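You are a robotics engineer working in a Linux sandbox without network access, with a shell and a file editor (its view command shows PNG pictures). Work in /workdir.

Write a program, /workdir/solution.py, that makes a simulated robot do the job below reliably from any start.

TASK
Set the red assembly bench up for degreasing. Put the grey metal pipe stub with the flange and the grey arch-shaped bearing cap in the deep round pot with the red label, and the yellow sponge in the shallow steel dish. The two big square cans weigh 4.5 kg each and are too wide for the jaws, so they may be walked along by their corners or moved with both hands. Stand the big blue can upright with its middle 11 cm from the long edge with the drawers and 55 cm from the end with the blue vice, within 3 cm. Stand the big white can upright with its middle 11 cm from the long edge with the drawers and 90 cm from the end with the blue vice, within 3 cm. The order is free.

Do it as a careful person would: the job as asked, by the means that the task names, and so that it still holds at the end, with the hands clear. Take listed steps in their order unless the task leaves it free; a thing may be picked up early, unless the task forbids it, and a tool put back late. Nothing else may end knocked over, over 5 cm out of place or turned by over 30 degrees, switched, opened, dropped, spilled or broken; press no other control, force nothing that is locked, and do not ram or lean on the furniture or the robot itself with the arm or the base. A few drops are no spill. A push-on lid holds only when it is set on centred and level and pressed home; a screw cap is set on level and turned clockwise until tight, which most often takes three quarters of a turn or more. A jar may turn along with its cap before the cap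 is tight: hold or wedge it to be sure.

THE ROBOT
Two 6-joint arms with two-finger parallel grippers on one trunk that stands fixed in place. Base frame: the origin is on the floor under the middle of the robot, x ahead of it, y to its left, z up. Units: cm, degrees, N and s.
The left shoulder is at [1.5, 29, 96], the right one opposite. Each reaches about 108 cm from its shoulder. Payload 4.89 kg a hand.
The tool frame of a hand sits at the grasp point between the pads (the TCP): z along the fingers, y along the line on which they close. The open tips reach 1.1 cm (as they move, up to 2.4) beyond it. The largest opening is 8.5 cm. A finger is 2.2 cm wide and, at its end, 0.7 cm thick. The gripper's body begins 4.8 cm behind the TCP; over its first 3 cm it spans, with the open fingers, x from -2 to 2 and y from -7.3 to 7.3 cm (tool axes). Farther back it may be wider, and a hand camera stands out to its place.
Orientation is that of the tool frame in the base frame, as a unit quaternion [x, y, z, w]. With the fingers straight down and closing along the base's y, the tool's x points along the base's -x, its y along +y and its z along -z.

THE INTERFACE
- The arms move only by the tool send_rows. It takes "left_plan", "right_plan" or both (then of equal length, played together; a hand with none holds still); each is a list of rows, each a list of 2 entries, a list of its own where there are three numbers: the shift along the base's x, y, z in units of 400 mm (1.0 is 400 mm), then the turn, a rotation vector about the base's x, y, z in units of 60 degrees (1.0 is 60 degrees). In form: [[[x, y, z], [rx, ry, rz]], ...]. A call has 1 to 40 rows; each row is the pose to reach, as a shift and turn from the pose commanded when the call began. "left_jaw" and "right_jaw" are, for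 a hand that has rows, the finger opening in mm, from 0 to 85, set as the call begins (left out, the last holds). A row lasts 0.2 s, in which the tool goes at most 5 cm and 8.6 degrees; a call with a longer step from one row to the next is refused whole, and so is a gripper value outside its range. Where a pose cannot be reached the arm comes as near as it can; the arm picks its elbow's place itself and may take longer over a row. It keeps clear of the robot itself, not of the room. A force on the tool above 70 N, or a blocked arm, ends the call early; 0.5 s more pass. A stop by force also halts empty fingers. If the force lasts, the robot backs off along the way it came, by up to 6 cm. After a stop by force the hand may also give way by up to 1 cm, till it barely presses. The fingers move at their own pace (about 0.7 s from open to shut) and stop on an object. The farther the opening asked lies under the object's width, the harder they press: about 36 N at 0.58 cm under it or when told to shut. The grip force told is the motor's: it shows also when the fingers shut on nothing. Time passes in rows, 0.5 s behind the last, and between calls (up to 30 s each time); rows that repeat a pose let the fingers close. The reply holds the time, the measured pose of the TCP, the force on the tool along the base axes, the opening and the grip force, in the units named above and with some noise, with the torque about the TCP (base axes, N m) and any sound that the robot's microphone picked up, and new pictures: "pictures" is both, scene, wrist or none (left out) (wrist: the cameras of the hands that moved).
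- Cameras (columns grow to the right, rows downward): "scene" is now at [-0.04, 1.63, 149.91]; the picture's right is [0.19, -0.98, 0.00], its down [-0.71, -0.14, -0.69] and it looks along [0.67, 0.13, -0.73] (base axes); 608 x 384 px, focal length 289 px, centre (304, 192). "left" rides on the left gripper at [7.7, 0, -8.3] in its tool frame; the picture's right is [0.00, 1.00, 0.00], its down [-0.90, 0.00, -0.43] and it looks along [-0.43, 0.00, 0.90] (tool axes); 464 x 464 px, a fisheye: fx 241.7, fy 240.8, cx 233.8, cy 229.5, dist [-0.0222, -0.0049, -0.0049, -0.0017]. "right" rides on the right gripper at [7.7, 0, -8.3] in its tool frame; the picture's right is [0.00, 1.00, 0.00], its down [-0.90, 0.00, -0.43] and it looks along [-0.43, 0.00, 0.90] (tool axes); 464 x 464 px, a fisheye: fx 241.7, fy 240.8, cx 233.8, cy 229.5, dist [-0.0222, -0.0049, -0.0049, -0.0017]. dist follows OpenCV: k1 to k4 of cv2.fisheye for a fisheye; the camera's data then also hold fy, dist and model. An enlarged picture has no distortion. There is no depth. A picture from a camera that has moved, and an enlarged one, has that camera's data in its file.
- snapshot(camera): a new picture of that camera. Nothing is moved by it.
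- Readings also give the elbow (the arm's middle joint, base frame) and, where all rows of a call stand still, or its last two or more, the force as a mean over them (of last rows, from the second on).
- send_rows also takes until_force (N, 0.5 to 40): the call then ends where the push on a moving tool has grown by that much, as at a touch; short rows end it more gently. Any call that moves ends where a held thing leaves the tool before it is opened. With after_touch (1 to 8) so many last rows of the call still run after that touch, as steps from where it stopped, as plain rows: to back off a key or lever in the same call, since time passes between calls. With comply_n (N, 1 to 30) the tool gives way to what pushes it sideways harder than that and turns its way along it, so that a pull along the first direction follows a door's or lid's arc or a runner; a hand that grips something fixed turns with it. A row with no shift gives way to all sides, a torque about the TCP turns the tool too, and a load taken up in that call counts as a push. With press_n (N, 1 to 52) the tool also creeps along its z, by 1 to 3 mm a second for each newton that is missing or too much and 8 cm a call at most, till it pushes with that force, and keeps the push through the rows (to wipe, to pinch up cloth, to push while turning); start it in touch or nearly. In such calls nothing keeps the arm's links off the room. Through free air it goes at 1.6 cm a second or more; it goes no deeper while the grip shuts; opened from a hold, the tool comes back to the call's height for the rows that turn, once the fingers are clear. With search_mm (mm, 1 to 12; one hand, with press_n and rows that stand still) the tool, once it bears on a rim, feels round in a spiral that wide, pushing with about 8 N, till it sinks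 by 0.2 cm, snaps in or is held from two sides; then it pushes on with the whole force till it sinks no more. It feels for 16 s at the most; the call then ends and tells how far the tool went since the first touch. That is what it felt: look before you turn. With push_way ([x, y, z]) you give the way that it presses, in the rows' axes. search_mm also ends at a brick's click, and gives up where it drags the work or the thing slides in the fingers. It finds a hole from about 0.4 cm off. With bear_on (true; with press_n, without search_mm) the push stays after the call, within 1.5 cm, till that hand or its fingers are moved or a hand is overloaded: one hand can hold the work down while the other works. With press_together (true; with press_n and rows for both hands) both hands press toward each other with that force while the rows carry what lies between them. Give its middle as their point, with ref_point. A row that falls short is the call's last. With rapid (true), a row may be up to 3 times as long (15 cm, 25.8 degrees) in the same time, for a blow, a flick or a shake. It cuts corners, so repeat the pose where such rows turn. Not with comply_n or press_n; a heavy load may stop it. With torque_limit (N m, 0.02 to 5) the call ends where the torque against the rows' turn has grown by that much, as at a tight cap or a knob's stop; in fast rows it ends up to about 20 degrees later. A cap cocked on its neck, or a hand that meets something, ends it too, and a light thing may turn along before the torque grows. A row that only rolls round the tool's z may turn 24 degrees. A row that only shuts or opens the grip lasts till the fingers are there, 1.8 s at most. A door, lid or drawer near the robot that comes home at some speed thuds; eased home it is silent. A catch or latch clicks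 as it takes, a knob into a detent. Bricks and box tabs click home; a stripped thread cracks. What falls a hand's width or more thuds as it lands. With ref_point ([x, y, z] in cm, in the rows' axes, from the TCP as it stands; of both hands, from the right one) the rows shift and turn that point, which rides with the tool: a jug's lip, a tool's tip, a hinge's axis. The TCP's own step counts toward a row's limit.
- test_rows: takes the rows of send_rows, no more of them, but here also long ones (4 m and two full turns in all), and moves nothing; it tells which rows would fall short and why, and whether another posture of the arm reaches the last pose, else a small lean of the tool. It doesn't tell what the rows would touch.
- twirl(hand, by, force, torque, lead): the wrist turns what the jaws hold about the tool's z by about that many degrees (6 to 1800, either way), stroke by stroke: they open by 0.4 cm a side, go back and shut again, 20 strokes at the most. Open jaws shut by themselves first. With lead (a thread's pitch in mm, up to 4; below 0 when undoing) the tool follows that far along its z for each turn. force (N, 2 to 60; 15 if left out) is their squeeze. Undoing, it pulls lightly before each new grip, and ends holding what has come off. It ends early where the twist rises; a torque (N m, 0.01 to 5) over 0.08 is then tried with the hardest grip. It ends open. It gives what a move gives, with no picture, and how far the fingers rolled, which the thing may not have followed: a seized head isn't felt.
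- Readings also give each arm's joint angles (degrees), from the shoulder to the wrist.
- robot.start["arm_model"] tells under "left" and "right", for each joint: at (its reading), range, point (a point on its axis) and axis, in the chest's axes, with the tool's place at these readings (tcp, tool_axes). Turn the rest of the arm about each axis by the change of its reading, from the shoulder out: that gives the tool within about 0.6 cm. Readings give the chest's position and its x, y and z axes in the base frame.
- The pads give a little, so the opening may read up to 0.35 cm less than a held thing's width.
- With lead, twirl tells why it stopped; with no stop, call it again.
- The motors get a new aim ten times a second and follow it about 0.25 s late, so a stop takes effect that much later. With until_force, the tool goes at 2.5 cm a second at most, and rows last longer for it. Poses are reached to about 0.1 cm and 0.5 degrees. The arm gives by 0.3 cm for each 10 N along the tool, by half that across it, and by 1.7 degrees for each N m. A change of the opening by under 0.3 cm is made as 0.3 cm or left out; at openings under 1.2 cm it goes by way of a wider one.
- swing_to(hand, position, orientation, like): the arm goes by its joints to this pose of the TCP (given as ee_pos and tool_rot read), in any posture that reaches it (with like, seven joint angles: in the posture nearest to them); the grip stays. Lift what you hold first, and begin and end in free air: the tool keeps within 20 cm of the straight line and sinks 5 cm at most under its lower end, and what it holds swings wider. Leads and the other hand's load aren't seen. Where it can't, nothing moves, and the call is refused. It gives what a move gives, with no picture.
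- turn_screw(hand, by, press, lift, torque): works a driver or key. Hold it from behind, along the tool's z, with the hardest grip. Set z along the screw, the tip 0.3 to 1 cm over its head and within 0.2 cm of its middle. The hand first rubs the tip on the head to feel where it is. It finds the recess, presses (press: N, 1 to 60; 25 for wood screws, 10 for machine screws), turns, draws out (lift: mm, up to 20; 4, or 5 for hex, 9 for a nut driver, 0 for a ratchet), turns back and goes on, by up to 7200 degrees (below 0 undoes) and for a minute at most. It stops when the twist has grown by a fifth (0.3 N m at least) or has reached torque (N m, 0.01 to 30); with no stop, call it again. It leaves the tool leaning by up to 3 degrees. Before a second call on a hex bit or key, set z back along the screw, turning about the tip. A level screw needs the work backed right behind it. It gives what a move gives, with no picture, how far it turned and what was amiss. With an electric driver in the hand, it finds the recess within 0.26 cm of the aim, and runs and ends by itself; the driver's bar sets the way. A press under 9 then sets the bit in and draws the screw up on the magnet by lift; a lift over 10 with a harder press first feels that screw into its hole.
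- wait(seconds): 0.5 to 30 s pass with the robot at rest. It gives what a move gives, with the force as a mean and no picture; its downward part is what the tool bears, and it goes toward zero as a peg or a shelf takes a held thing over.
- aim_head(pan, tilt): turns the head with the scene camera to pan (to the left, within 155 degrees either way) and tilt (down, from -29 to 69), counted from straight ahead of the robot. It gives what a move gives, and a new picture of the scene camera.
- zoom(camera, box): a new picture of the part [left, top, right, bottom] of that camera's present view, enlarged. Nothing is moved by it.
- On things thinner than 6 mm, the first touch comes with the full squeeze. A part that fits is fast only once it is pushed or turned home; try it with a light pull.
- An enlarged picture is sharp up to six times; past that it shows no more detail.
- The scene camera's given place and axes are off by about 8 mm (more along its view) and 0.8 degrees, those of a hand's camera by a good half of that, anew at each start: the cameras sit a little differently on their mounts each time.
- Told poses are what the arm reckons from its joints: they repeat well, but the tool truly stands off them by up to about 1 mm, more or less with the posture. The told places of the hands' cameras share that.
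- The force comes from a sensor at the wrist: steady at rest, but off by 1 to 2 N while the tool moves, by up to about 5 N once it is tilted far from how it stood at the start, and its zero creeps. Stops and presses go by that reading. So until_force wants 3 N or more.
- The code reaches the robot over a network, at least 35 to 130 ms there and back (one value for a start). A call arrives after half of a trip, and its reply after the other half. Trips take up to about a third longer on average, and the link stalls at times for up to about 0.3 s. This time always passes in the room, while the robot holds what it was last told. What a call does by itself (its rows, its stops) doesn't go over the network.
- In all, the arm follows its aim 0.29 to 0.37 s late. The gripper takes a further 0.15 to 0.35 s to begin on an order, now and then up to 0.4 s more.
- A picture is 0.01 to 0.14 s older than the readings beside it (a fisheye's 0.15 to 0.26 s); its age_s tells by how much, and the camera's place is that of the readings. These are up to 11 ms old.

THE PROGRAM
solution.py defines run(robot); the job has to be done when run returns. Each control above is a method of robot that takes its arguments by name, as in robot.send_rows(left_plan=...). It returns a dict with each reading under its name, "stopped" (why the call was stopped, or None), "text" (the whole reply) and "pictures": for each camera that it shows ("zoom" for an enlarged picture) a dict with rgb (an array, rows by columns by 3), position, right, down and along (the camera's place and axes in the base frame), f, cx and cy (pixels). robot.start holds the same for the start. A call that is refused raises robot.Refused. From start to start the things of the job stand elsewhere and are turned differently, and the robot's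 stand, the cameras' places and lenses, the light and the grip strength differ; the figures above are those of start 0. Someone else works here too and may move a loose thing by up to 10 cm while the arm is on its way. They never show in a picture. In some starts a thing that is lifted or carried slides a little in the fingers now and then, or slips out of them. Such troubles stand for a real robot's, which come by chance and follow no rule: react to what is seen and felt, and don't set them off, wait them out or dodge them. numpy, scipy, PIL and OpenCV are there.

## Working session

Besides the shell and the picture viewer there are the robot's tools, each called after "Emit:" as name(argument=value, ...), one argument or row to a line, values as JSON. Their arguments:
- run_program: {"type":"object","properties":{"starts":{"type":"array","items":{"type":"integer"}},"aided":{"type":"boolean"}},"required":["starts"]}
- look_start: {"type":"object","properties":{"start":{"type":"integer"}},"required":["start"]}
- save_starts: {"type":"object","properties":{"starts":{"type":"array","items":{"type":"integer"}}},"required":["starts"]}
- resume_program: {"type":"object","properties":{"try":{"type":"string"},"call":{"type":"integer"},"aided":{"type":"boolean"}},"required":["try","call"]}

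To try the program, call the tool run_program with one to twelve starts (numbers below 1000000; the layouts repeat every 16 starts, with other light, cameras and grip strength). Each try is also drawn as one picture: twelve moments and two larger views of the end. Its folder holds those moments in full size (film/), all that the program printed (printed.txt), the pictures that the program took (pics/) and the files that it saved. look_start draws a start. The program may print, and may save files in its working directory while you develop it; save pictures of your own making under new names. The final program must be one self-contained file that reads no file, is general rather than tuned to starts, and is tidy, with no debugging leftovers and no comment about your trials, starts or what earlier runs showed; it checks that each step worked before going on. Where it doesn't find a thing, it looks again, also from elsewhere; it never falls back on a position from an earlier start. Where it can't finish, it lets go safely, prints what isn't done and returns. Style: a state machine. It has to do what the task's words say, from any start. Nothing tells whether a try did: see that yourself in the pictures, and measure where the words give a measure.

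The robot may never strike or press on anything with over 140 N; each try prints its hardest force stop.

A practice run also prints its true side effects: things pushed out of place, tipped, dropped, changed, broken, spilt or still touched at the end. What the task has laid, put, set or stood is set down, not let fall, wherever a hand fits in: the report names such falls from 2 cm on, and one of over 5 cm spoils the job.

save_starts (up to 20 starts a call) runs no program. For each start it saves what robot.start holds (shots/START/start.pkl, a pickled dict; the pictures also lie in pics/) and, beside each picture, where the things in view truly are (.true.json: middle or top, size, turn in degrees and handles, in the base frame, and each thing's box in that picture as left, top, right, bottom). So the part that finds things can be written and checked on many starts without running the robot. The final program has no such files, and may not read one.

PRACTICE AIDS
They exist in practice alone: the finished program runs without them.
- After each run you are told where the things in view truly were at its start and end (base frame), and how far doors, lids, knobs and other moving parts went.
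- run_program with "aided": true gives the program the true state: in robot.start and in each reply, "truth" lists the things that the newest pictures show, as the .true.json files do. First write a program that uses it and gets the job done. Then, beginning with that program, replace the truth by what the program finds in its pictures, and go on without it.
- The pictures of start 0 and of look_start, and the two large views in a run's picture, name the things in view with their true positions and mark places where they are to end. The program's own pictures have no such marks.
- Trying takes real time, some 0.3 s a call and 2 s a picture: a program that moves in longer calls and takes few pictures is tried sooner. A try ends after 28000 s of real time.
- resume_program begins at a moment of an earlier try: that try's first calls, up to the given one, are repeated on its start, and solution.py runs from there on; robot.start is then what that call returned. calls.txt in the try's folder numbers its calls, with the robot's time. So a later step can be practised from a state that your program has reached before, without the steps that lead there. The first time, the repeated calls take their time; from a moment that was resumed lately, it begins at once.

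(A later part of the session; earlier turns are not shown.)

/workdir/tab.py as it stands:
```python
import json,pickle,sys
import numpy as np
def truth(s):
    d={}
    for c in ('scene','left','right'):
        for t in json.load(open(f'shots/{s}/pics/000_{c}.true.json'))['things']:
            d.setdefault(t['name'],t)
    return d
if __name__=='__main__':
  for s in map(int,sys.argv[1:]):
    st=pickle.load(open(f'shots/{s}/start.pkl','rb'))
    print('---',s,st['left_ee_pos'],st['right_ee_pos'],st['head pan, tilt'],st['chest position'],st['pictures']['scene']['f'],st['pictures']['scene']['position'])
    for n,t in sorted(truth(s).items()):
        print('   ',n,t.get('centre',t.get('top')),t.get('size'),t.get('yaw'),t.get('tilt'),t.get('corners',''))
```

Emit:
look_start(
  start=12,
)

```text
time: 0.0
left_ee_pos: [46.5, 31.21, 127.41]
left_tool_rot: [0.0, 1.0, 0.0, 0.0]
left_contact_force: [0.0, 0.0, 0.0]
left_wrist_torque: [0.0, 0.0, 0.0]
left_gripper_width: 8.51
left_grasp_force: 0.1
left_joint angles: [-3.7, -9.5, 0.0, 79.0, 69.5, 90.0, -3.8]
left_elbow: [-0.9, 40.82, 137.88]
right_ee_pos: [37.86, -8.25, 124.11]
right_tool_rot: [0.0, 1.0, 0.0, 0.0]
right_contact_force: [0.0, 0.0, 0.0]
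right_wrist_torque: [0.0, 0.0, 0.0]
right_gripper_width: 8.51
right_grasp_force: 0.1
right_joint angles: [29.8, -4.7, 0.0, 80.0, 75.3, 90.0, 29.8]
right_elbow: [2.6, -43.1, 138.4]
chest position: [-0.01, -0.01, 95.99]
chest axes: [[1.0, 0.0, 0.0], [0.0, 1.0, 0.0], [0.0, 0.0, 1.0]]
head pan, tilt: [11.5, 48.8]
pictures: runs/004_start12/pics/000_scene.png, runs/004_start12/pics/000_right.png, runs/004_start12/pics/000_left.png
```

```bash
cd /workdir; python3 -c "
from PIL import Image
W=Image.new('RGB',(608*3,384*3))
for i,d in enumerate(['002_start4','003_start14','004_start12']):
    W.paste(Image.open(f'runs/{d}/pics/000_scene.png').resize((912,576)),(912*(i%2),576*(i//2)))
W.save('pics/m2.png')
"
```

```text
(no output)
```

View /workdir/pics/m2.png

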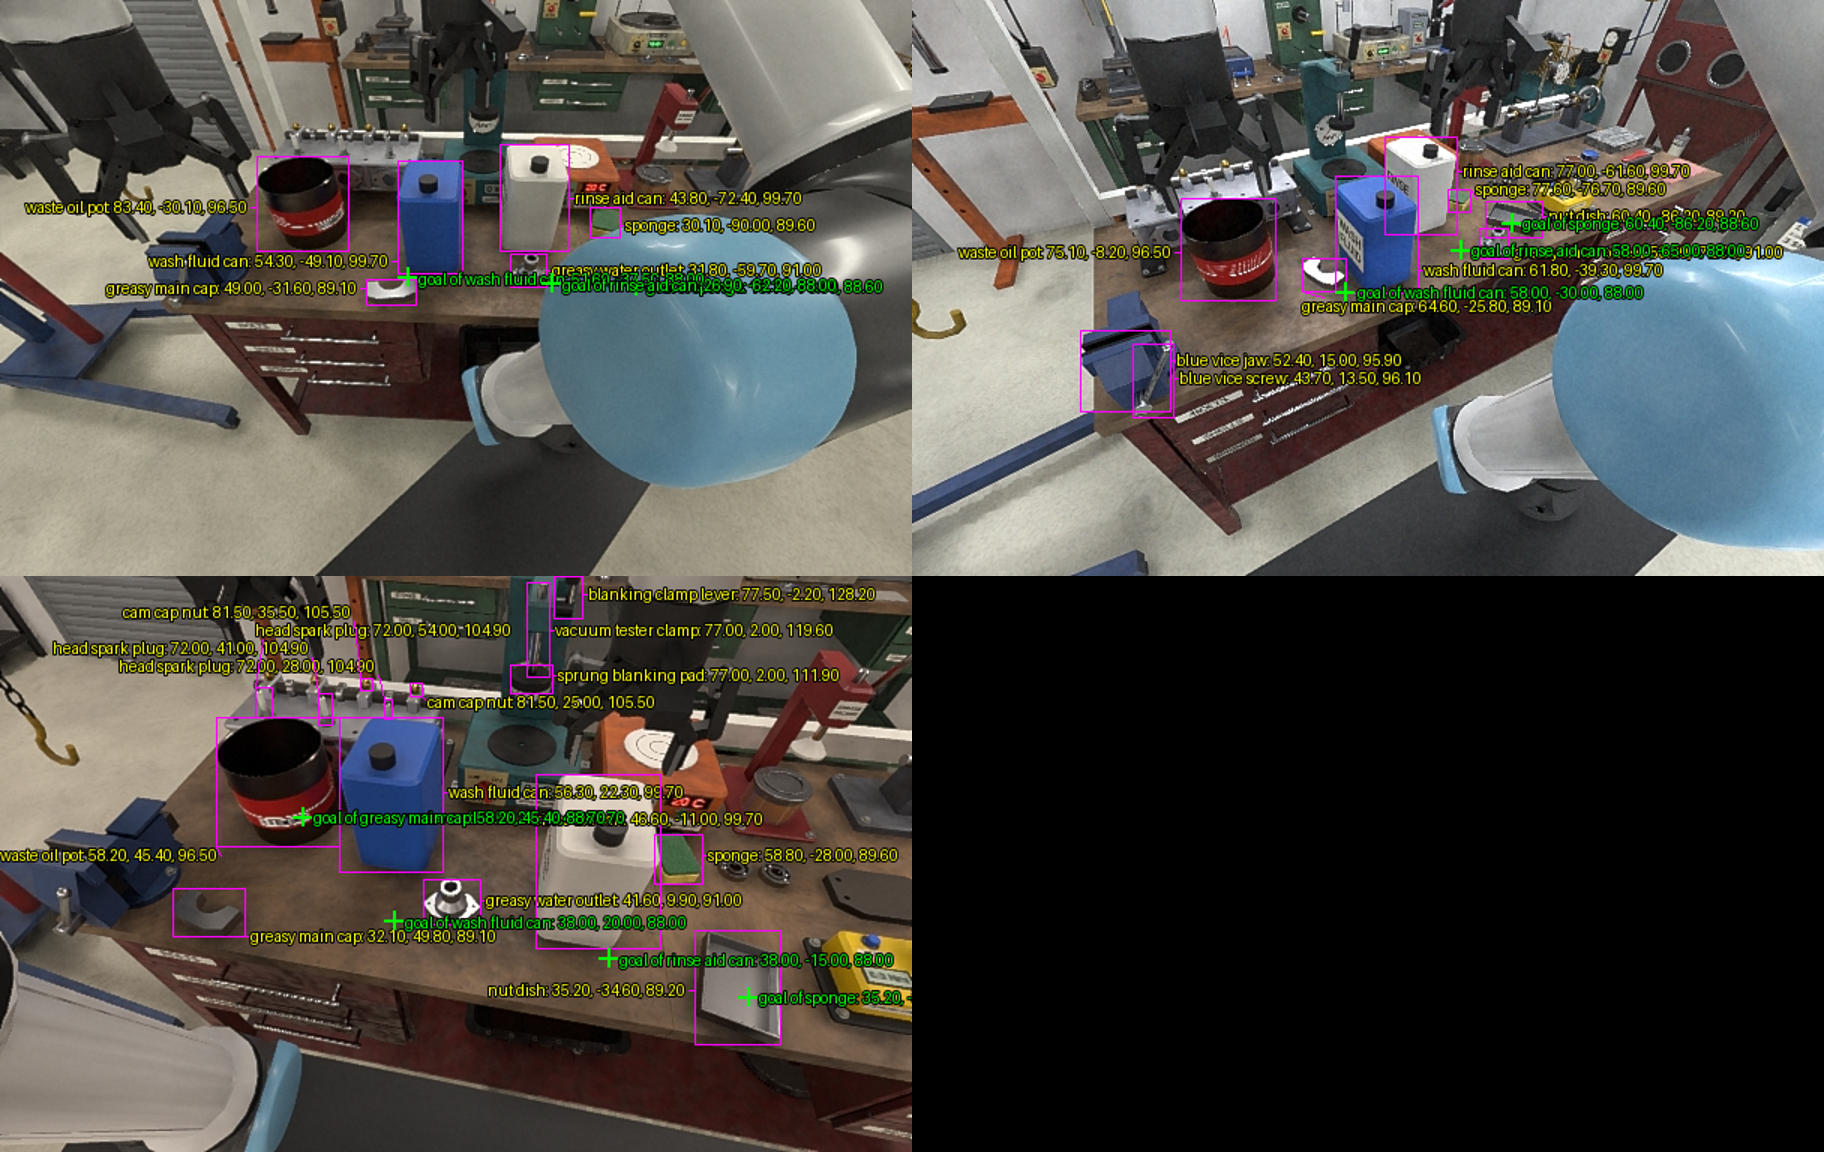

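```bash
cd /workdir; cat > benchgt.py <<'E'
import numpy as np
from tab import truth
# corner (front edge / vice end) and heading of the bench's depth axis, for checking only
def gt(s):
    s%=16
    t=truth(s).get('assembly bench top')
    known={12:(27,75,0),14:(47,25,0),5:(52,70,0),9:(52,60,0),11:(52,65,0)}
    if t is None: return known[s]
    a=np.radians(t['yaw']+90); d=np.array([np.cos(a),np.sin(a)]); l=np.array([-d[1],d[0]])
    c=np.array(t['top'][:2])-35*d+100*l
    return c[0],c[1],t['yaw']+90
def tob(s,p):
    x,y,a=gt(s); a=np.radians(a); d=np.array([np.cos(a),np.sin(a)]); l=np.array([-d[1],d[0]])
    q=np.array(p[:2])-[x,y]
    return q@d,-q@l
if __name__=='__main__':
    for s in range(16):
        T=truth(s)
        print(s,np.round(gt(s),1),' | '.join('%s %4.1f %5.1f'%(k,*tob(s,T[n]['centre'])) for k,n in [('cap','greasy main cap'),('stub','greasy water outlet'),('pot','waste oil pot'),('blue','wash fluid can'),('white','rinse aid can'),('sp','sponge'),('dish','nut dish')]))
E
python3 benchgt.py
cat > lib0.py <<'E'
import numpy as np, cv2, pickle, time
from scipy.spatial.transform import Rotation as Rot
def rz(a): return Rot.from_euler('z',a,degrees=True).as_matrix()
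def rv(v): return Rot.from_rotvec(np.asarray(v,float),degrees=True).as_matrix()
DOWN=np.diag([-1.,1,-1])
def tool(yaw=0,pitch=0):
    return rz(yaw)@rv([0,-pitch,0])@DOWN
class Rig:
    def __init__(s,robot):
        s.r=robot; s.last=robot.start; s.n=0; s.cmd={}
        for h in('left','right'): s.cmd[h]=s.pose(h)
    def pose(s,h): return np.array(s.last[h+'_ee_pos']),Rot.from_quat(s.last[h+'_tool_rot']).as_matrix()
    def path(s,h,poses,step=4.5,turn=8.0,sync=True,**kw):
        if sync: s.cmd[h]=s.pose(h)
        p,R=s.cmd[h]; seq=[]
        for P,Q in poses:
            P=np.array(P,float); w=Rot.from_matrix(Q@R.T).as_rotvec(degrees=True)
            n=int(max(1,np.ceil(np.linalg.norm(P-p)/step),np.ceil(np.linalg.norm(w)/turn)))
            seq+=[(p+(P-p)*k/n,rv(w*k/n)@R) for k in range(1,n+1)]
            p,R=P,Q
        jaw=kw.pop('jaw',None)
        if jaw is not None: kw[h+'_jaw']=jaw
        while seq:
            p0,R0=s.cmd[h]; k=0
            while k<min(40,len(seq)) and Rot.from_matrix(seq[k][1]@R0.T).magnitude()<2.9: k+=1
            part,seq=seq[:k],seq[k:]
            rows=[[((P-p0)/40).tolist(),(Rot.from_matrix(Q@R0.T).as_rotvec(degrees=True)/60).tolist()] for P,Q in part]
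            s.last=s.r.send_rows(**{h+'_plan':rows},**kw); s.cmd[h]=part[-1]
            if s.last['stopped']:
                print('STOP',s.last['stopped']); break
        return s.last
    def go(s,h,p,R=None,**kw):
        return s.path(h,[(p,s.pose(h)[1] if R is None else R)],**kw)
    def jaw(s,h,w,**kw):
        s.last=s.r.send_rows(**{h+'_plan':[[[0,0,0],[0,0,0]]]*2,h+'_jaw':w},**kw); return s.last
    def snap(s,cam,name,box=None):
        r=s.r.snapshot(camera=cam) if box is None else s.r.zoom(camera=cam,box=box)
        p=r['pictures'][cam if box is None else 'zoom']
        pickle.dump((p,r.get('truth'),{k:v for k,v in s.last.items() if k not in('pictures','text')}),open(name+'.pkl','wb'))
        return p
    def show(s,h,tag=''):
        L=s.last; print(tag,L['time'],L[h+'_ee_pos'],'F',L[h+'_contact_force'],'T',L[h+'_wrist_torque'],'w',L[h+'_gripper_width'],L[h+'_grasp_force'],L['stopped'])
E
cat > exp.py <<'E'
def run(robot):
    g=Rig(robot)
    T={t['name']:t for t in robot.start['truth']}
    g.go('right',[40,-45,130],tool(0))
    g.snap('scene','s0')
    g.snap('scene','z0',[150,70,300,190])
    g.snap('scene','z1',[310,80,460,200])
    g.snap('scene','z2',[230,160,300,230])
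    g.snap('scene','z3',[365,160,435,220])
    g.go('left',[51.4,22.4,122],tool(0))
    g.go('left',[50,22.4,100],tool(0))
    g.snap('left','cap0'); g.snap('left','cap1',[150,100,320,300])
    print(g.last['text'])
    g.go('left',[50,22.4,125],tool(0))
    g.go('left',[72,49,118],tool(0))
    g.snap('left','pot0')
    g.go('left',[35,25,125],tool(0))
    g.snap('scene','hand0')
    g.go('left',[50,0,125],tool(90))
    g.snap('scene','hand1')
    g.go('left',[40,45,130],tool(0))
    g.go('right',[60,-14.2,122],tool(0))
    g.go('right',[60,-14.2,103],tool(0))
    g.snap('right','stub0'); g.snap('right','stub1',[150,100,320,300])
    g.go('right',[70,-30,108],tool(0))
    g.snap('right','dish0')
    print(robot.test_rows(right_plan=[[[1.5,0,0],[0,0,0]]])['text'])
    r=robot.aim_head(pan=0,tilt=40); print(r['text'],r.keys())
E
cat lib0.py exp.py > solution.py
```

```text
0 [47. 75.  0.] cap  4.4  52.6 | stub 13.8  89.2 | pot 24.0  26.0 | blue 21.4  44.5 | white 23.9  73.5 | sp 32.3 100.6 | dish 18.8 108.3
1 [52. 75.  0.] cap  3.2  60.8 | stub  4.0  78.6 | pot 26.1  25.6 | blue 26.2  52.6 | white 23.9  86.1 | sp 33.7 109.1 | dish  7.8 111.7
2 [52. 75.  0.] cap  7.7  48.2 | stub  6.2  64.5 | pot 26.5  25.3 | blue 26.2  67.0 | white 32.5  82.0 | sp 11.5  93.1 | dish 32.0 101.3
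3 [57. 70.  0.] cap  4.6  44.2 | stub 11.1  71.8 | pot 29.9   7.5 | blue 22.0  58.0 | white 29.2  73.2 | sp 17.4 114.4 | dish  5.6 112.7
4 [ 82.8   9.2 -45. ] cap  4.9  52.7 | stub 12.7  84.7 | pot 28.2  27.3 | blue 21.1  61.3 | white 30.1  85.2 | sp 32.9 107.4 | dish 11.0 109.5
5 [52 70  0] cap 12.8  21.5 | stub 10.5  49.9 | pot 30.4  33.1 | blue 23.5  71.4 | white 24.6  91.3 | sp 19.8 107.6 | dish  6.6 109.9
6 [ 89.8   9.2 -45. ] cap  5.0  51.4 | stub  6.6  75.7 | pot 13.7  24.3 | blue 27.1  67.8 | white 31.1  82.8 | sp 33.9  98.6 | dish 13.1 108.2
7 [52. 65.  0.] cap  8.1  44.1 | stub  7.9  93.1 | pot 23.9  24.1 | blue 16.8  66.5 | white 24.7  83.5 | sp 20.9 117.5 | dish 11.0 106.5
8 [57. 75.  0.] cap  4.1  47.0 | stub  5.4  88.7 | pot 26.2  33.3 | blue 21.5  62.2 | white 27.8  88.4 | sp 22.9 113.2 | dish  8.4 107.5
9 [52 60  0] cap  4.8  40.6 | stub  8.0  76.8 | pot 31.0  31.3 | blue 23.7  58.6 | white 21.9  91.3 | sp 20.9 106.7 | dish  4.6 108.6
10 [52. 70.  0.] cap  2.3  23.3 | stub  5.7  76.1 | pot 29.4  28.1 | blue 28.1  64.8 | white 29.9  80.0 | sp 33.9 104.0 | dish 19.5 111.1
11 [52 65  0] cap 14.1  53.7 | stub 10.1  76.5 | pot 14.5  25.1 | blue 29.3  61.5 | white 24.2  92.0 | sp 23.4 114.6 | dish  7.4 109.0
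12 [27 75  0] cap  5.1  25.2 | stub 14.6  65.1 | pot 31.2  29.6 | blue 29.3  52.7 | white 19.6  86.0 | sp 31.8 103.0 | dish  8.2 109.6
13 [47. 65.  0.] cap  8.4  30.6 | stub 23.9  65.2 | pot 30.4  20.6 | blue 23.2  43.9 | white 19.9  81.2 | sp 26.3 100.4 | dish  7.2 110.5
14 [47 25  0] cap 17.6  50.8 | stub  6.2  97.0 | pot 28.1  33.2 | blue 14.8  64.3 | white 30.0  86.6 | sp 30.6 101.7 | dish 13.4 111.2
15 [57. 95.  0.] cap  8.6  30.2 | stub  2.7  83.5 | pot 30.5  39.6 | blue  8.2  67.2 | white 22.4  82.0 | sp 32.6 107.5 | dish  5.9 115.3
```

Emit:
run_program(
  starts=[0],
  aided=true,
)

```text
start 0: the program ran to its end; ended at 29 s after 26 calls; force stops 0; side effects: none; picture: runs/005_start0/film.png
truly, at the start (base frame, cm): greasy water outlet middle [60.8, -14.2, 91.0], turned 91.0 degrees; waste oil pot middle [71.0, 49.0, 96.5], turned -169.0 degrees; greasy main cap middle [51.4, 22.4, 89.1], turned -18.0 degrees; sponge middle [79.3, -25.6, 89.6]; nut dish middle [65.8, -33.3, 89.2], turned 102.0 degrees; wash fluid can middle [68.4, 30.5, 99.7], turned -180.0 degrees; assembly bench top top [82.0, -25.0, 88.0], turned -90.0 degrees; rinse aid can middle [70.9, 1.5, 99.7], turned -180.0 degrees
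truly, at the end (base frame, cm): greasy water outlet middle [60.8, -14.2, 91.0], turned 91.0 degrees; waste oil pot middle [71.0, 49.0, 96.5], turned -169.0 degrees; greasy main cap middle [51.4, 22.4, 89.1], turned -18.0 degrees; sponge middle [79.3, -25.6, 89.6]; nut dish middle [65.8, -33.3, 89.2], turned 102.0 degrees; wash fluid can middle [68.4, 30.5, 99.7], turned -180.0 degrees; assembly bench top top [82.0, -25.0, 88.0], turned -90.0 degrees; rinse aid can middle [70.9, 1.5, 99.7], turned -180.0 degrees; heater start key middle [86.4, -29.5, 93.6], slid to -0.0 (shut 0.0, open 0.4); dry bearing middle [79.0, -38.5, 88.7], turned -90.0 degrees; heater setting dial middle [85.8, -20.0, 93.8], turned to 0.0 degrees (shut 0.0, open 120.0); dry bearing middle [79.0, -45.5, 88.7], turned -90.0 degrees; torque zero key middle [62.5, -52.0, 94.9], slid to -0.0 (shut 0.0, open 0.4); bearing packer cone middle [97.0, -49.0, 106.6], slid to -0.0 (shut 0.0, open 6.2); packer lever middle [95.4, -53.1, 122.4], turned to -0.0 degrees (shut 0.0, open 80.0); exhaust blanking plate middle [77.0, -62.5, 88.8], turned -90.0 degrees
truly, parts that move: torque zero key slides from 0 (shut) to 4 (open) mm: -0 at the start, -0 to -0 on the way, -0 at the end; bolts drawer slides from 0 (shut) to 459 (open) mm: 0 at the start, 0 to 0 on the way, 0 at the end; vacuum pump switch turns from 0 (shut) to 90 (open) degrees: 0 at the start, 0 to 0 on the way, 0 at the end; blue vice screw turns from 0 (shut) to 5760 (open) degrees: 864 at the start, 864 to 864 on the way, 864 at the end; blue vice jaw slides from 0 (shut) to 80 (open) mm: 12 at the start, 12 to 12 on the way, 12 at the end; shells drawer slides from 0 (shut) to 459 (open) mm: 0 at the start, 0 to 0 on the way, 0 at the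 end; heater setting dial turns from 0 (shut) to 120 (open) degrees: 0 at the start, 0 to 0 on the way, 0 at the end; vacuum tester clamp slides from 0 (shut) to 71 (open) mm: 0 at the start, 0 to 0 on the way, 0 at the end
time: 6.3
left_ee_pos: [49.97, 22.46, 99.97]
left_tool_rot: [0.0, 1.0, 0.0, -0.001]
left_contact_force: [-0.6, 0.0, 0.4]
left_wrist_torque: [0.0, -0.1, 0.0]
left_gripper_width: 8.51
left_grasp_force: 0.1
left_joint angles: [7.8, -0.3, 0.0, 111.7, 111.3, 90.0, 7.8]
left_elbow: [5.71, 41.29, 138.49]
right_ee_pos: [40.0, -45.02, 129.97]
right_tool_rot: [0.0, 1.0, 0.0, 0.002]
right_contact_force: [0.6, 0.2, 0.2]
right_wrist_torque: [-0.03, 0.09, 0.01]
right_gripper_width: 8.51
right_grasp_force: 0.1
right_joint angles: [-28.3, -18.7, 0.0, 81.5, 63.0, 89.9, -28.3]
right_elbow: [-5.61, -34.89, 136.31]
left joints allow a turn about the tool's z of: [180.0, -160.0]
chest position: [0.01, -0.01, 96.0]
chest axes: [[1.0, 0.0, -0.0001], [0.0, 1.0, 0.0], [0.0001, 0.0, 1.0]]
head pan, tilt: [10.8, 46.6]
right hand would fall short: row 1 (row 1: joint 3 at its end (1 is at the shoulder); short by 40.2 cm and 0.0 degrees; no clear posture reaches the last pose from here)
time: 28.6
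left_ee_pos: [39.96, 44.98, 130.03]
left_tool_rot: [0.002, 1.0, -0.001, 0.001]
left_contact_force: [-0.3, -0.4, 0.7]
left_wrist_torque: [0.07, -0.03, 0.01]
left_gripper_width: 8.51
left_grasp_force: 0.0
left_joint angles: [-28.3, -18.6, 0.0, 81.4, 62.8, 89.9, -28.5]
left_elbow: [-5.59, 34.99, 136.31]
right_ee_pos: [69.96, -30.05, 107.99]
right_tool_rot: [-0.001, 1.0, -0.001, 0.004]
right_contact_force: [-0.5, -0.1, 0.7]
right_wrist_torque: [0.01, -0.06, 0.0]
right_gripper_width: 8.51
right_grasp_force: 0.1
right_joint angles: [-1.2, 19.9, 0.0, 75.7, 96.0, 90.1, -1.3]
right_elbow: [20.5, -41.59, 135.99]
chest position: [0.01, -0.01, 96.0]
chest axes: [[1.0, 0.0, 0.0], [0.0, 1.0, 0.0], [0.0, 0.0, 1.0]]
head pan, tilt: [0.0, 40.1] dict_keys(['stopped', 'text', 'time', 'left_ee_pos', 'left_tool_rot', 'left_contact_force', 'left_wrist_torque', 'left_gripper_width', 'left_grasp_force', 'left_joint angles', 'left_elbow', 'right_ee_pos', 'right_tool_rot', 'right_contact_force', 'right_wrist_torque', 'right_gripper_width', 'right_grasp_force', 'right_joint angles', 'right_elbow', 'chest position', 'chest axes', 'head pan, tilt', 'truth', 'pictures'])
```

```bash
cd /workdir; ls runs/005_start0 runs/005_start0/pics; cat runs/005_start0/calls.txt | head -8; cat > mont.py <<'E'
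import sys,pickle
from PIL import Image
def load(f):
    if f.endswith('.pkl'): return Image.fromarray(pickle.load(open(f,'rb'))[0]['rgb'])
    return Image.open(f).convert('RGB')
def mont(fs,out,cols=3,h=None):
    ims=[load(f) if isinstance(f,str) else f for f in fs]
    if h: ims=[i.resize((int(i.width*h/i.height),h)) for i in ims]
    w=max(i.width for i in ims); H=max(i.height for i in ims)
    W=Image.new('RGB',(w*cols,H*((len(ims)+cols-1)//cols)))
    for k,i in enumerate(ims): W.paste(i,(w*(k%cols),H*(k//cols)))
    W.save(out)
if __name__=='__main__':
    mont(sys.argv[4:],sys.argv[1],int(sys.argv[2]),int(sys.argv[3]) or None)
E
cd runs/005_start0; python3 ../../mont.py /workdir/pics/a.png 3 0 z0.pkl z1.pkl z2.pkl z3.pkl hand0.pkl hand1.pkl;  python3 ../../mont.py /workdir/pics/b.png 3 0 cap0.pkl cap1.pkl pot0.pkl stub0.pkl stub1.pkl dish0.pkl
```

```text
runs/005_start0:
calls.txt
cap0.pkl
cap1.pkl
dish0.pkl
film
film.png
hand0.pkl
hand1.pkl
pics
pot0.pkl
printed.txt
s0.pkl
solution.py
stub0.pkl
stub1.pkl
z0.pkl
z1.pkl
z2.pkl
z3.pkl

runs/005_start0/pics:
000_left.json
000_left.png
000_right.json
000_right.png
000_scene.json
000_scene.png
002_scene.json
002_scene.png
003_zoom.json
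003_zoom.png
004_zoom.json
004_zoom.png
005_zoom.json
005_zoom.png
006_zoom.json
006_zoom.png
009_left.json
009_left.png
010_zoom.json
010_zoom.png
014_left.json
014_left.png
017_scene.json
017_scene.png
019_scene.json
019_scene.png
024_right.json
024_right.png
025_zoom.json
025_zoom.png
027_right.json
027_right.png
029_scene.json
029_scene.png
1 2.2 s send_rows
2 2.3 s snapshot
3 2.4 s zoom
4 2.5 s zoom
5 2.6 s zoom
6 2.7 s zoom
7 4.5 s send_rows
8 6.3 s send_rows
```

View /workdir/pics/a.png

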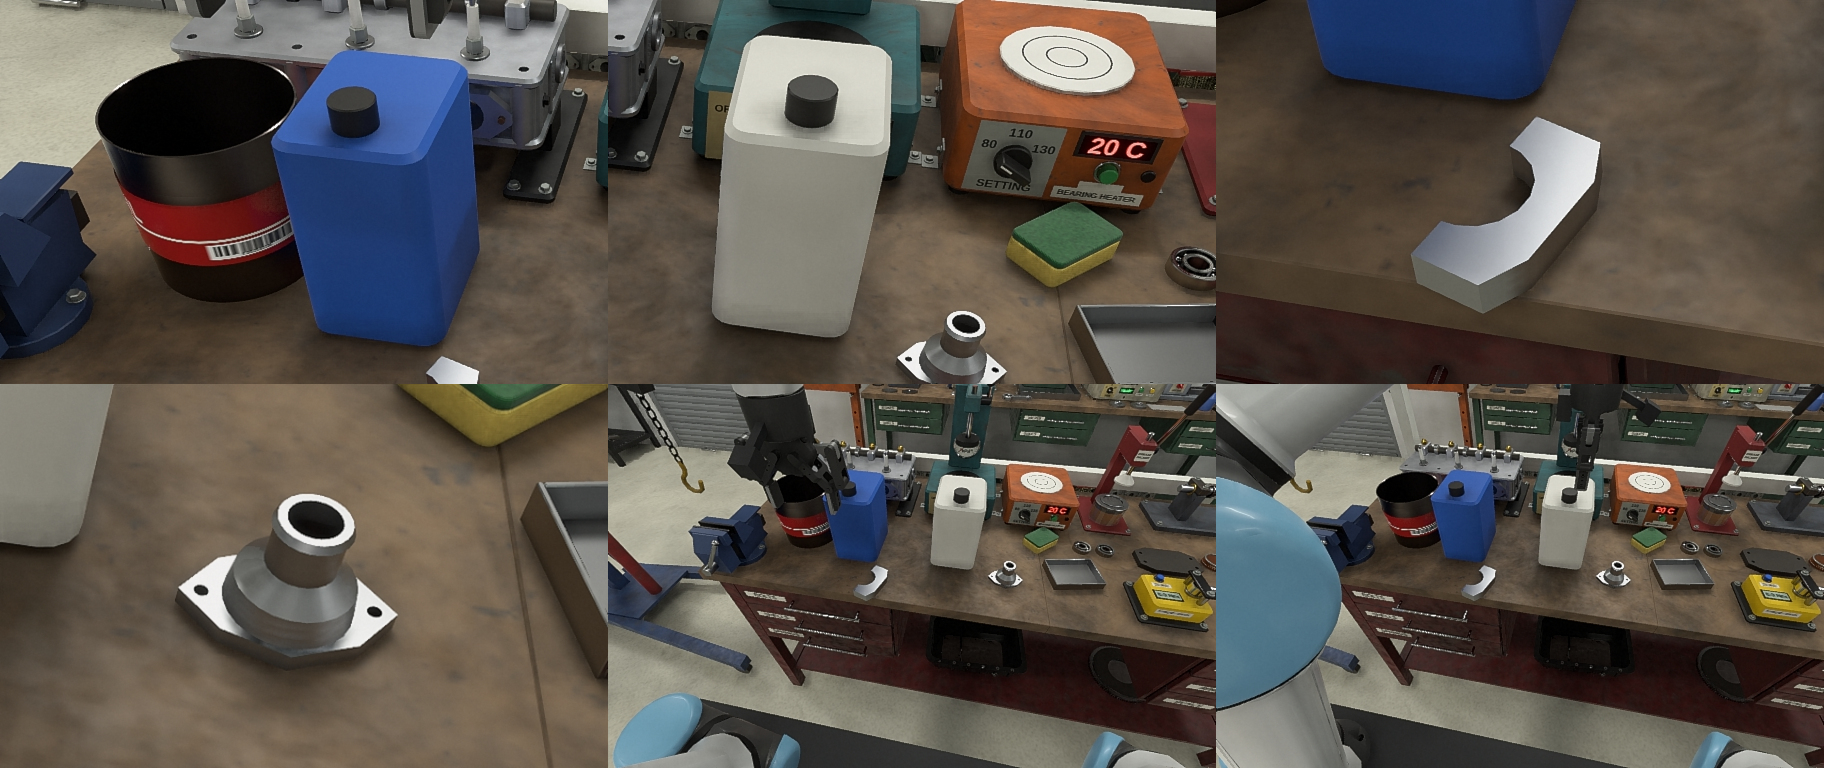

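View /workdir/pics/b.png

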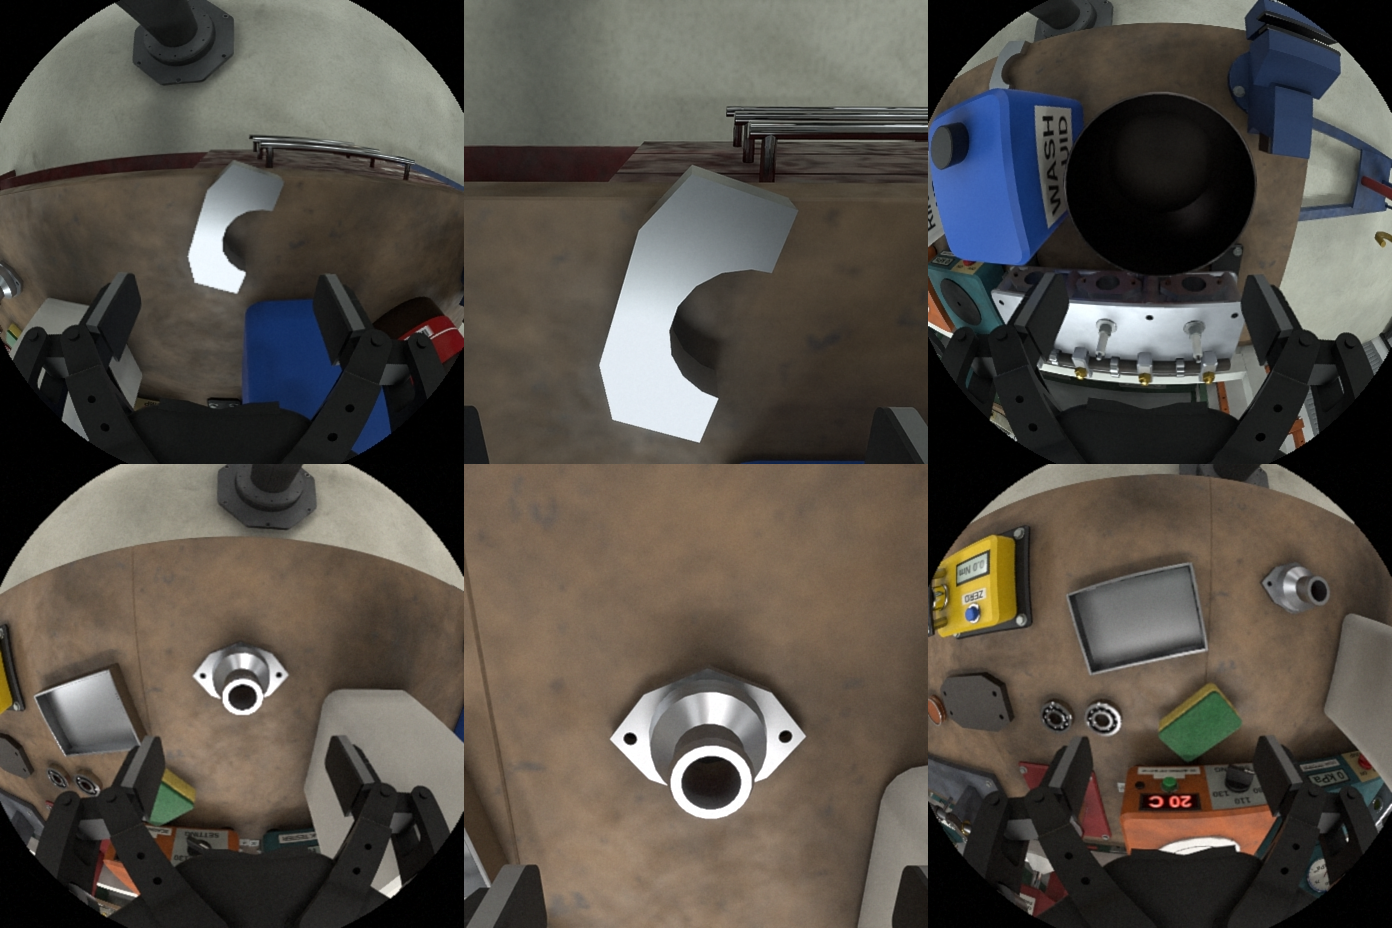

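```bash
cd /workdir; cat > cam.py <<'E'
import numpy as np, pickle, cv2
class Cam:
    def __init__(s,p):
        s.rgb=p['rgb']; s.o=np.array(p['position'],float)
        M=np.array([p['right'],p['down'],p['along']],float); u,_,v=np.linalg.svd(M); s.R=u@v
        s.f=np.array([p['f'],p.get('fy',p['f'])]); s.c=np.array([p['cx'],p['cy']]); s.k=p.get('dist')
    def proj(s,P):
        q=(np.asarray(P,float)-s.o)@s.R.T
        if s.k is None: return q[...,:2]/q[...,2:]*s.f+s.c
        r=np.hypot(q[...,0],q[...,1])+1e-9; t=np.arctan2(r,q[...,2]); t2=t*t; k=s.k
        d=t*(1+t2*(k[0]+t2*(k[1]+t2*(k[2]+t2*k[3]))))
        return q[...,:2]*(d/r)[...,None]*s.f+s.c
    def ray(s,uv):
        m=(np.asarray(uv,float)-s.c)/s.f
        if s.k is None: d=np.concatenate([m,np.ones_like(m[...,:1])],-1)
        else:
            r=np.hypot(m[...,0],m[...,1])+1e-9; t=r.copy(); k=s.k
            for _ in range(12): t2=t*t; t=r/(1+t2*(k[0]+t2*(k[1]+t2*(k[2]+t2*k[3]))))
            d=np.concatenate([m*(np.sin(t)/r)[...,None],np.cos(t)[...,None]],-1)
        d=d@s.R; return d/np.linalg.norm(d,axis=-1,keepdims=True)
    def hit(s,uv,z):
        d=s.ray(uv); return s.o+d*((z-s.o[2])/d[...,2])[...,None]
    def ortho(s,x0,x1,y0,y1,z,res):
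        X,Y=np.meshgrid(np.arange(x1,x0,-res),np.arange(y1,y0,-res),indexing='ij')
        uv=s.proj(np.stack([X,Y,np.full_like(X,z)],-1)).astype(np.float32)
        return cv2.remap(s.rgb,uv[...,0],uv[...,1],cv2.INTER_LINEAR)
def L(f): return Cam(pickle.load(open(f,'rb'))[0])
E
python3 - <<'E'
from cam import *
np.set_printoptions(precision=2,suppress=True)
d='runs/005_start0/'
z0=L(d+'z0.pkl'); z1=L(d+'z1.pkl'); print(z0.f,z0.c,z0.o,z0.R)
for z in (109,110,111,111.5,113):
    print(z,'cap',z1.hit([812-608,88],z),z1.hit([787-608,88],z),z1.hit([837-608,88],z),'top',z1.hit([726-608,133],z),z1.hit([888-608,150],z),z1.hit([820-608,38],z))
print(z1.hit([714-608,320],88),z1.hit([850-608,330],88),z1.hit([780-608,332],88))
c=L(d+'cap1.pkl')
pts=np.array([[693,165],[798,210],[772,272],[740,270],[695,285],[675,315],[671,335],[676,360],[693,386],[718,398],[700,442],[612,418],[600,365],[638,233]])-[464,0]
P=c.hit(pts,90.2)[:,:2]-[51.4,22.4]; a=np.radians(-18); print(P@np.array([[np.cos(a),-np.sin(a)],[np.sin(a),np.cos(a)]]))
c=L(d+'stub1.pkl')
print(c.hit(np.array([[711,778],[670,778],[752,778],[711,738],[711,818],[683,778],[739,778]])-[464,464],94))
print(c.hit(np.array([[611,738],[805,736],[711,669],[650,692],[772,690],[650,737],[768,737]])-[464,464],88.8))
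c=L(d+'pot0.pkl')
print(c.hit(np.array([[1066,183],[1256,183],[1161,93],[1161,274]])-[928,0],105))
for z in (109,111.5): print(c.hit(np.array([[945,145]])-[928,0],z))
E
```

```text
[924.7 924.7] [556.8 390.4] [ -0.03   1.64 149.91] [[ 0.19 -0.98  0.  ]
 [-0.71 -0.14 -0.69]
 [ 0.67  0.13 -0.73]]
109 cap [ 71.13   1.62 109.  ] [ 70.74   3.68 109.  ] [ 71.53  -0.44 109.  ] top [ 63.07   7.81 109.  ] [ 63.09  -4.8  109.  ] [ 79.9    1.53 109.  ]
110 cap [ 69.39   1.62 110.  ] [ 69.01   3.63 110.  ] [ 69.78  -0.39 110.  ] top [ 61.53   7.66 110.  ] [ 61.55  -4.65 110.  ] [ 77.95   1.53 110.  ]
111 cap [ 67.65   1.62 111.  ] [ 67.28   3.58 111.  ] [ 68.03  -0.34 111.  ] top [ 59.98   7.51 111.  ] [ 60.    -4.49 111.  ] [ 75.99   1.53 111.  ]
111.5 cap [ 66.78   1.62 111.5 ] [ 66.41   3.56 111.5 ] [ 67.15  -0.32 111.5 ] top [ 59.21   7.44 111.5 ] [ 59.23  -4.41 111.5 ] [ 75.02   1.53 111.5 ]
113 cap [ 64.17   1.62 113.  ] [ 63.82   3.48 113.  ] [ 64.53  -0.24 113.  ] top [ 56.9    7.21 113.  ] [ 56.92  -4.17 113.  ] [ 72.09   1.54 113.  ]
[63.46  7.81 88.  ] [64.54 -5.06 88.  ] [63.02  1.44 88.  ]
[[-6.   -2.02]
 [-5.66  2.23]
 [-3.05  2.24]
 [-2.74  1.  ]
 [-1.58 -0.49]
 [-0.04 -0.86]
 [ 0.9  -0.74]
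 [ 2.01 -0.18]
 [ 3.06  0.94]
 [ 3.33  2.21]
 [ 5.97  2.24]
 [ 5.89 -2.06]
 [ 3.28 -3.25]
 [-2.95 -3.24]]
[[ 60.69 -13.47  94.  ]
 [ 60.69 -15.09  94.  ]
 [ 60.69 -11.86  94.  ]
 [ 59.   -13.5   94.  ]
 [ 62.51 -13.44  94.  ]
 [ 60.69 -14.58  94.  ]
 [ 60.69 -12.37  94.  ]]
[[ 61.   -18.22  88.8 ]
 [ 60.89  -8.65  88.8 ]
 [ 57.58 -13.34  88.8 ]
 [ 58.67 -16.21  88.8 ]
 [ 58.57 -10.44  88.8 ]
 [ 60.95 -16.29  88.8 ]
 [ 60.95 -10.47  88.8 ]]
[[ 69.55  39.74 105.  ]
 [ 69.52  57.86 105.  ]
 [ 61.62  48.81 105.  ]
 [ 79.84  48.82 105.  ]]
[[ 63.18  27.16 109.  ]]
[[ 63.34  30.31 111.5 ]]
```

```bash
cd /workdir; cat > exp.py <<'E'
def tr(r,name):
    for t in r.get('truth') or []:
        if t['name']==name: return t
def run(robot):
    g=Rig(robot); h='right'; name='rinse aid can'
    t=tr(robot.start,name); C=np.array(t['centre'][:2]+[88.0]); th=0
    g.go('left',[35,40,133],tool(0))
    cap=C+[-4.3,0,23.4]
    g.path(h,[(cap+[0,0,12],tool(0,20)),(cap+[0,0,3],tool(0,20))])
    g.snap(h,'pre')
    g.go(h,cap+[0,0,0.2],tool(0,20),until_force=6); g.show(h,'down')
    g.jaw(h,0); g.jaw(h,0); g.show(h,'shut')
    g.snap(h,'grip'); g.snap('scene','gripz',[290,40,420,200])
    p0,R0=g.pose(h); off=p0-C; g.cmd[h]=(p0,R0)
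    def look(tag):
        r=robot.snapshot(camera='scene'); t=tr(r,name); g.show(h,tag); print('    ',t and (t['centre'],t['yaw'],t['tilt'],t['foot_top_z']))
    for sx,sy,phi in [(-1,1,-15),(-1,-1,30),(-1,1,-15),(1,-1,15),(1,1,-30),(1,-1,15)]:
        K=np.array([sx*8.0,sy*6.0,0]); W=C+rz(th)@K
        ax=np.cross([0,0,1],[sx,sy,0])/2**.5
        def ps(a,y):
            M=rz(y)@rv(ax*a); return W+M@(off-K),M@R0
        A=5
        g.path(h,[ps(a,th) for a in np.linspace(0,A,4)[1:]]+[ps(A,th)]*2,sync=False); look('tilt')
        g.path(h,[ps(A,y) for y in np.linspace(th,th+phi,8)[1:]]+[ps(A,th+phi)]*2,sync=False); look('turn')
        th+=phi; C=W-rz(th)@K
        g.path(h,[ps(a,th) for a in np.linspace(A,0,4)[1:]]+[ps(0,th)]*2,sync=False); look('flat'); print('  want',C.round(1),th)
    g.jaw(h,85); g.go(h,g.pose(h)[0]+[0,0,10]); look('end')
E
cat lib0.py exp.py > solution.py
```

```text
(no output)
```

Emit:
run_program(
  starts=[0],
  aided=true,
)

```text
start 0: the program ran to its end; ended at 53 s after 47 calls; force stops 0; side effects: none; picture: runs/006_start0/film.png
truly, at the start (base frame, cm): greasy water outlet middle [60.8, -14.2, 91.0], turned 91.0 degrees; waste oil pot middle [71.0, 49.0, 96.5], turned -169.0 degrees; greasy main cap middle [51.4, 22.4, 89.1], turned -18.0 degrees; sponge middle [79.3, -25.6, 89.6]; nut dish middle [65.8, -33.3, 89.2], turned 102.0 degrees; wash fluid can middle [68.4, 30.5, 99.7], turned -180.0 degrees; assembly bench top top [82.0, -25.0, 88.0], turned -90.0 degrees; rinse aid can middle [70.9, 1.5, 99.7], turned -180.0 degrees
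truly, at the end (base frame, cm): greasy water outlet middle [60.8, -14.4, 91.0], turned 90.0 degrees; waste oil pot middle [71.0, 49.0, 96.5], turned -169.0 degrees; greasy main cap middle [51.4, 22.4, 89.1], turned -18.0 degrees; sponge middle [79.3, -25.6, 89.6]; nut dish middle [65.8, -33.3, 89.2], turned 102.0 degrees; wash fluid can middle [68.4, 30.5, 99.7], turned -180.0 degrees; assembly bench top top [82.0, -25.0, 88.0], turned -90.0 degrees; rinse aid can middle [59.5, 1.0, 99.7], turned 179.0 degrees; vacuum tester clamp middle [97.0, 2.0, 119.6], slid to 0.0 (shut 0.0, open 7.1); vacuum pump switch middle [86.8, 8.0, 93.3], turned to 0.0 degrees (shut 0.0, open 90.0); sprung blanking pad middle [97.0, 2.0, 111.9], slid to -0.0 (shut 0.0, open 0.9); blue vice screw middle [43.7, 63.5, 96.1], turned to 864.0 degrees (shut 0.0, open 5760.0)
truly, parts that move: blue vice screw turns from 0 (shut) to 5760 (open) degrees: 864 at the start, 864 to 864 on the way, 864 at the end; vacuum pump switch turns from 0 (shut) to 90 (open) degrees: 0 at the start, 0 to 0 on the way, 0 at the end; sprung blanking pad slides from 0 (shut) to 9 (open) mm: -0 at the start, -0 to -0 on the way, -0 at the end; vacuum tester clamp slides from 0 (shut) to 71 (open) mm: 0 at the start, 0 to 0 on the way, 0 at the end; blanking clamp lever turns from 0 (shut) to 90 (open) degrees: 0 at the start, 0 to 0 on the way, 0 at the end; heater setting dial turns from 0 (shut) to 120 (open) degrees: 0 at the start, 0 to 0 on the way, 0 at the end; heater start key slides from 0 (shut) to 4 (open) mm: -0 at the start, -0 to -0 on the way, -0 at the end
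3.91 35.3 None
     ([69.0, 0.3, 99.8], 170.0, 0, [88.0, 111.5])
  want [69.1 -0.4 88. ] -15
tilt 17.9 [63.31, -0.21, 111.79] F [10.1, 6.3, -4.5] T [-0.62, 0.22, 0.45] w 3.95 35.7 None
     ([67.9, -0.6, 99.9], 171.0, 2, [88.0, 111.9])
turn 20.6 [60.97, 0.6, 111.68] F [5.5, -2.5, -9.7] T [-0.43, 0.04, -0.47] w 4.01 35.6 None
     ([65.8, 1.2, 99.7], -175.0, 0, [88.0, 111.5])
flat 22.5 [61.65, 2.22, 111.69] F [-5.3, -11.8, -0.2] T [0.14, 0.11, -0.36] w 3.95 35.8 None
     ([66.4, 2.7, 99.8], -175.0, 0, [88.0, 111.5])
  want [66.   3.8 88. ] 15
tilt 24.4 [60.3, 3.39, 111.74] F [7.2, -5.6, -8.5] T [0.86, 0.02, -0.49] w 4.01 35.8 None
     ([65.2, 3.4, 99.9], -178.0, 1, [88.0, 111.7])
turn 27.1 [59.05, 3.14, 111.73] F [6.9, 6.6, -9.2] T [0.45, 0.39, 0.13] w 3.91 35.4 None
     ([64.3, 3.0, 99.7], 179.0, 0, [88.0, 111.5])
flat 29.0 [60.02, 1.81, 111.73] F [-7.2, 8.7, -0.2] T [-0.15, 0.05, 0.48] w 3.84 35.8 None
     ([65.1, 1.9, 99.7], -179.0, 0, [88.0, 111.5])
  want [64.7  1.5 88. ] 0
tilt 30.9 [61.65, 0.12, 111.92] F [-5.9, 3.4, -16.7] T [-0.67, -0.09, 0.29] w 3.88 35.2 None
     ([66.6, 0.4, 99.9], -180.0, 1, [88.0, 111.8])
turn 33.5 [60.86, -2.9, 111.84] F [-6.0, 1.3, -18.9] T [-0.7, -0.19, 0.06] w 3.88 36.0 None
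     ([65.6, -1.6, 99.8], -166.0, 0, [88.0, 111.5])
flat 35.4 [59.64, -2.31, 111.78] F [10.0, -7.7, -1.9] T [0.11, 0.09, -0.56] w 3.88 35.9 None
     ([64.6, -1.1, 99.8], -167.0, 0, [88.0, 111.5])
  want [63.4 -0.8 88. ] 15
tilt 37.3 [60.18, -0.29, 112.06] F [-3.7, -8.3, -15.1] T [0.42, 0.04, -0.37] w 3.88 35.5 None
     ([65.0, 0.4, 100.0], -166.0, 2, [88.0, 112.0])
turn 40.0 [57.83, 5.52, 111.9] F [-3.5, -2.7, -19.8] T [0.9, 0.01, 0.06] w 3.91 35.3 None
     ([62.5, 4.3, 99.8], 166.0, 0, [88.0, 111.5])
flat 41.9 [56.41, 4.62, 111.84] F [11.0, 7.8, -2.3] T [-0.14, -0.02, 0.75] w 3.88 35.9 None
     ([61.3, 3.5, 99.7], 168.0, 0, [88.0, 111.5])
  want [60.3  3.4 88. ] -15
tilt 43.8 [57.06, 2.83, 112.04] F [-4.0, 6.8, -15.5] T [-0.42, 0.1, 0.34] w 3.88 35.9 None
     ([61.9, 2.0, 99.9], 167.0, 1, [88.0, 111.8])
turn 46.5 [55.46, 0.12, 111.97] F [-3.9, 4.3, -16.6] T [-0.81, 0.07, 0.12] w 3.88 36.0 None
     ([60.3, 0.3, 99.8], 180.0, 1, [88.0, 111.7])
flat 48.4 [54.54, 1.1, 111.87] F [8.9, -9.6, 0.0] T [0.09, -0.05, -0.44] w 3.88 35.7 None
     ([59.5, 1.0, 99.7], 179.0, 0, [88.0, 111.5])
  want [58.5  1.5 88. ] 0
end 52.9 [54.12, 1.5, 121.62] F [0.1, -0.1, -0.1] T [-0.01, 0.02, 0.01] w 8.51 0.1 None
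     ([59.5, 1.0, 99.7], 179.0, 0, [88.0, 111.5])
```

```bash
cd /workdir; cat > exp.py <<'E'
def tr(r,name):
    for t in r.get('truth') or []:
        if t['name']==name: return t
def run(robot):
    g=Rig(robot); h='right'; name='rinse aid can'
    g.go('left',[35,40,133],tool(0))
    face=1.5-6.5
    def probe(tag,R,z,y0,w,x=71.5):
        g.path(h,[([x,y0,g.pose(h)[0][2]],g.pose(h)[1]),([x,y0,116],g.pose(h)[1]),([x,y0,116],R),([x,y0,z],R)],jaw=w)
        g.go(h,[x,y0+9,z],R,until_force=3,step=0.25); 
        r=robot.wait(seconds=0.5); g.last=r
        print(tag,'extent',round(face-g.pose(h)[0][1],2),r[h+'_contact_force'],r[h+'_wrist_torque'])
        g.go(h,[x,y0,z],R)
    g.go(h,[71.5,-19,124],tool(-90))
    probe('cam',tool(-90),92,-18,0)
    probe('cam z101',tool(-90),101,-18,0)
    probe('cam z102.5',tool(-90),102.5,-18,0)
    probe('back',tool(90),91,-13,0)
    probe('back98',tool(90),98,-13,0)
    probe('side0',tool(0),97,-15,0,x=74)
    probe('side35',tool(0),97,-15,35,x=74)
    probe('side50',tool(0),97,-15,50,x=74)
    probe('side85',tool(0),97,-15,85,x=74)
    g.go(h,[74,-15,120])
    for w in (0,25,40,60,85):
        g.go(h,[55,-28,94] if w else [55,-28,120],tool(0),jaw=w); g.go(h,[55,-26,93]); g.go(h,[55,-26,87],until_force=3,step=0.25); r=robot.wait(seconds=0.5); g.last=r; g.show(h,'tip%d'%w)
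        g.go(h,[55,-28,94])
    g.go(h,[55,-28,120])
    g.go(h,[45,-5,125],tool(-90),jaw=35); g.snap('scene','h1',[250,0,480,200])
    g.go(h,[45,-5,125],tool(0)); g.snap('scene','h2',[250,0,480,200])
    t=tr(robot.snapshot(camera='scene'),name); print(t); C=np.array(t['centre'][:2]+[88.0]); th=0
    cap=C+[-4.3,0,23.4]
    g.path(h,[(cap+[0,0,12],tool(0,10)),(cap+[0,0,3],tool(0,10))],jaw=70)
    g.go(h,cap+[0,0,-0.1],tool(0,10),until_force=6); g.show(h,'down')
    g.jaw(h,0); g.jaw(h,0); g.show(h,'shut')
    p0,R0=g.pose(h); off=p0-C; g.cmd[h]=(p0,R0)
    def look(tag):
        r=robot.snapshot(camera='scene'); t=tr(r,name); g.show(h,tag); print('    ',t and (t['centre'],t['yaw'],t['tilt'],t['foot_top_z']))
    for sy,phi,ap,ar,lift in [(-1,15,3,4,0.8),(1,-30,3,4,0.8),(-1,30,3,6,1.0),(1,-30,2,6,1.0),(-1,15,2,8,1.0)]:
        K=np.array([8.0,sy*6.0,0]); W=C+rz(th)@K
        def ps(a,y):
            M=rz(y)@rv([-sy*ar*a,ap*a,0]); return W+M@(off-K)+[0,0,lift*min(1,a*2)],M@R0
        g.path(h,[ps(a,th) for a in np.linspace(0,1,5)[1:]]+[ps(1,th)]*2,sync=False); look('tilt')
        M=rz(th)@rv([-sy*ar,ap,0]); print('  want',(W+M@(np.array([0,0,11.75])-K)).round(1),ps(1,th)[0].round(2))
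        g.snap('scene','t%d'%ar,[290,60,440,220])
        g.path(h,[ps(1,y) for y in np.linspace(th,th+phi,8)[1:]]+[ps(1,th+phi)]*2,sync=False); look('turn')
        th+=phi; C=W-rz(th)@K
        g.path(h,[ps(a,th) for a in np.linspace(1,0,5)[1:]]+[ps(0,th)]*2,sync=False); look('flat'); print('  want',C.round(1),th)
    g.jaw(h,85); g.go(h,g.pose(h)[0]+[0,0,10]); look('end')
E
cat lib0.py exp.py > solution.py
```

```text
(no output)
```

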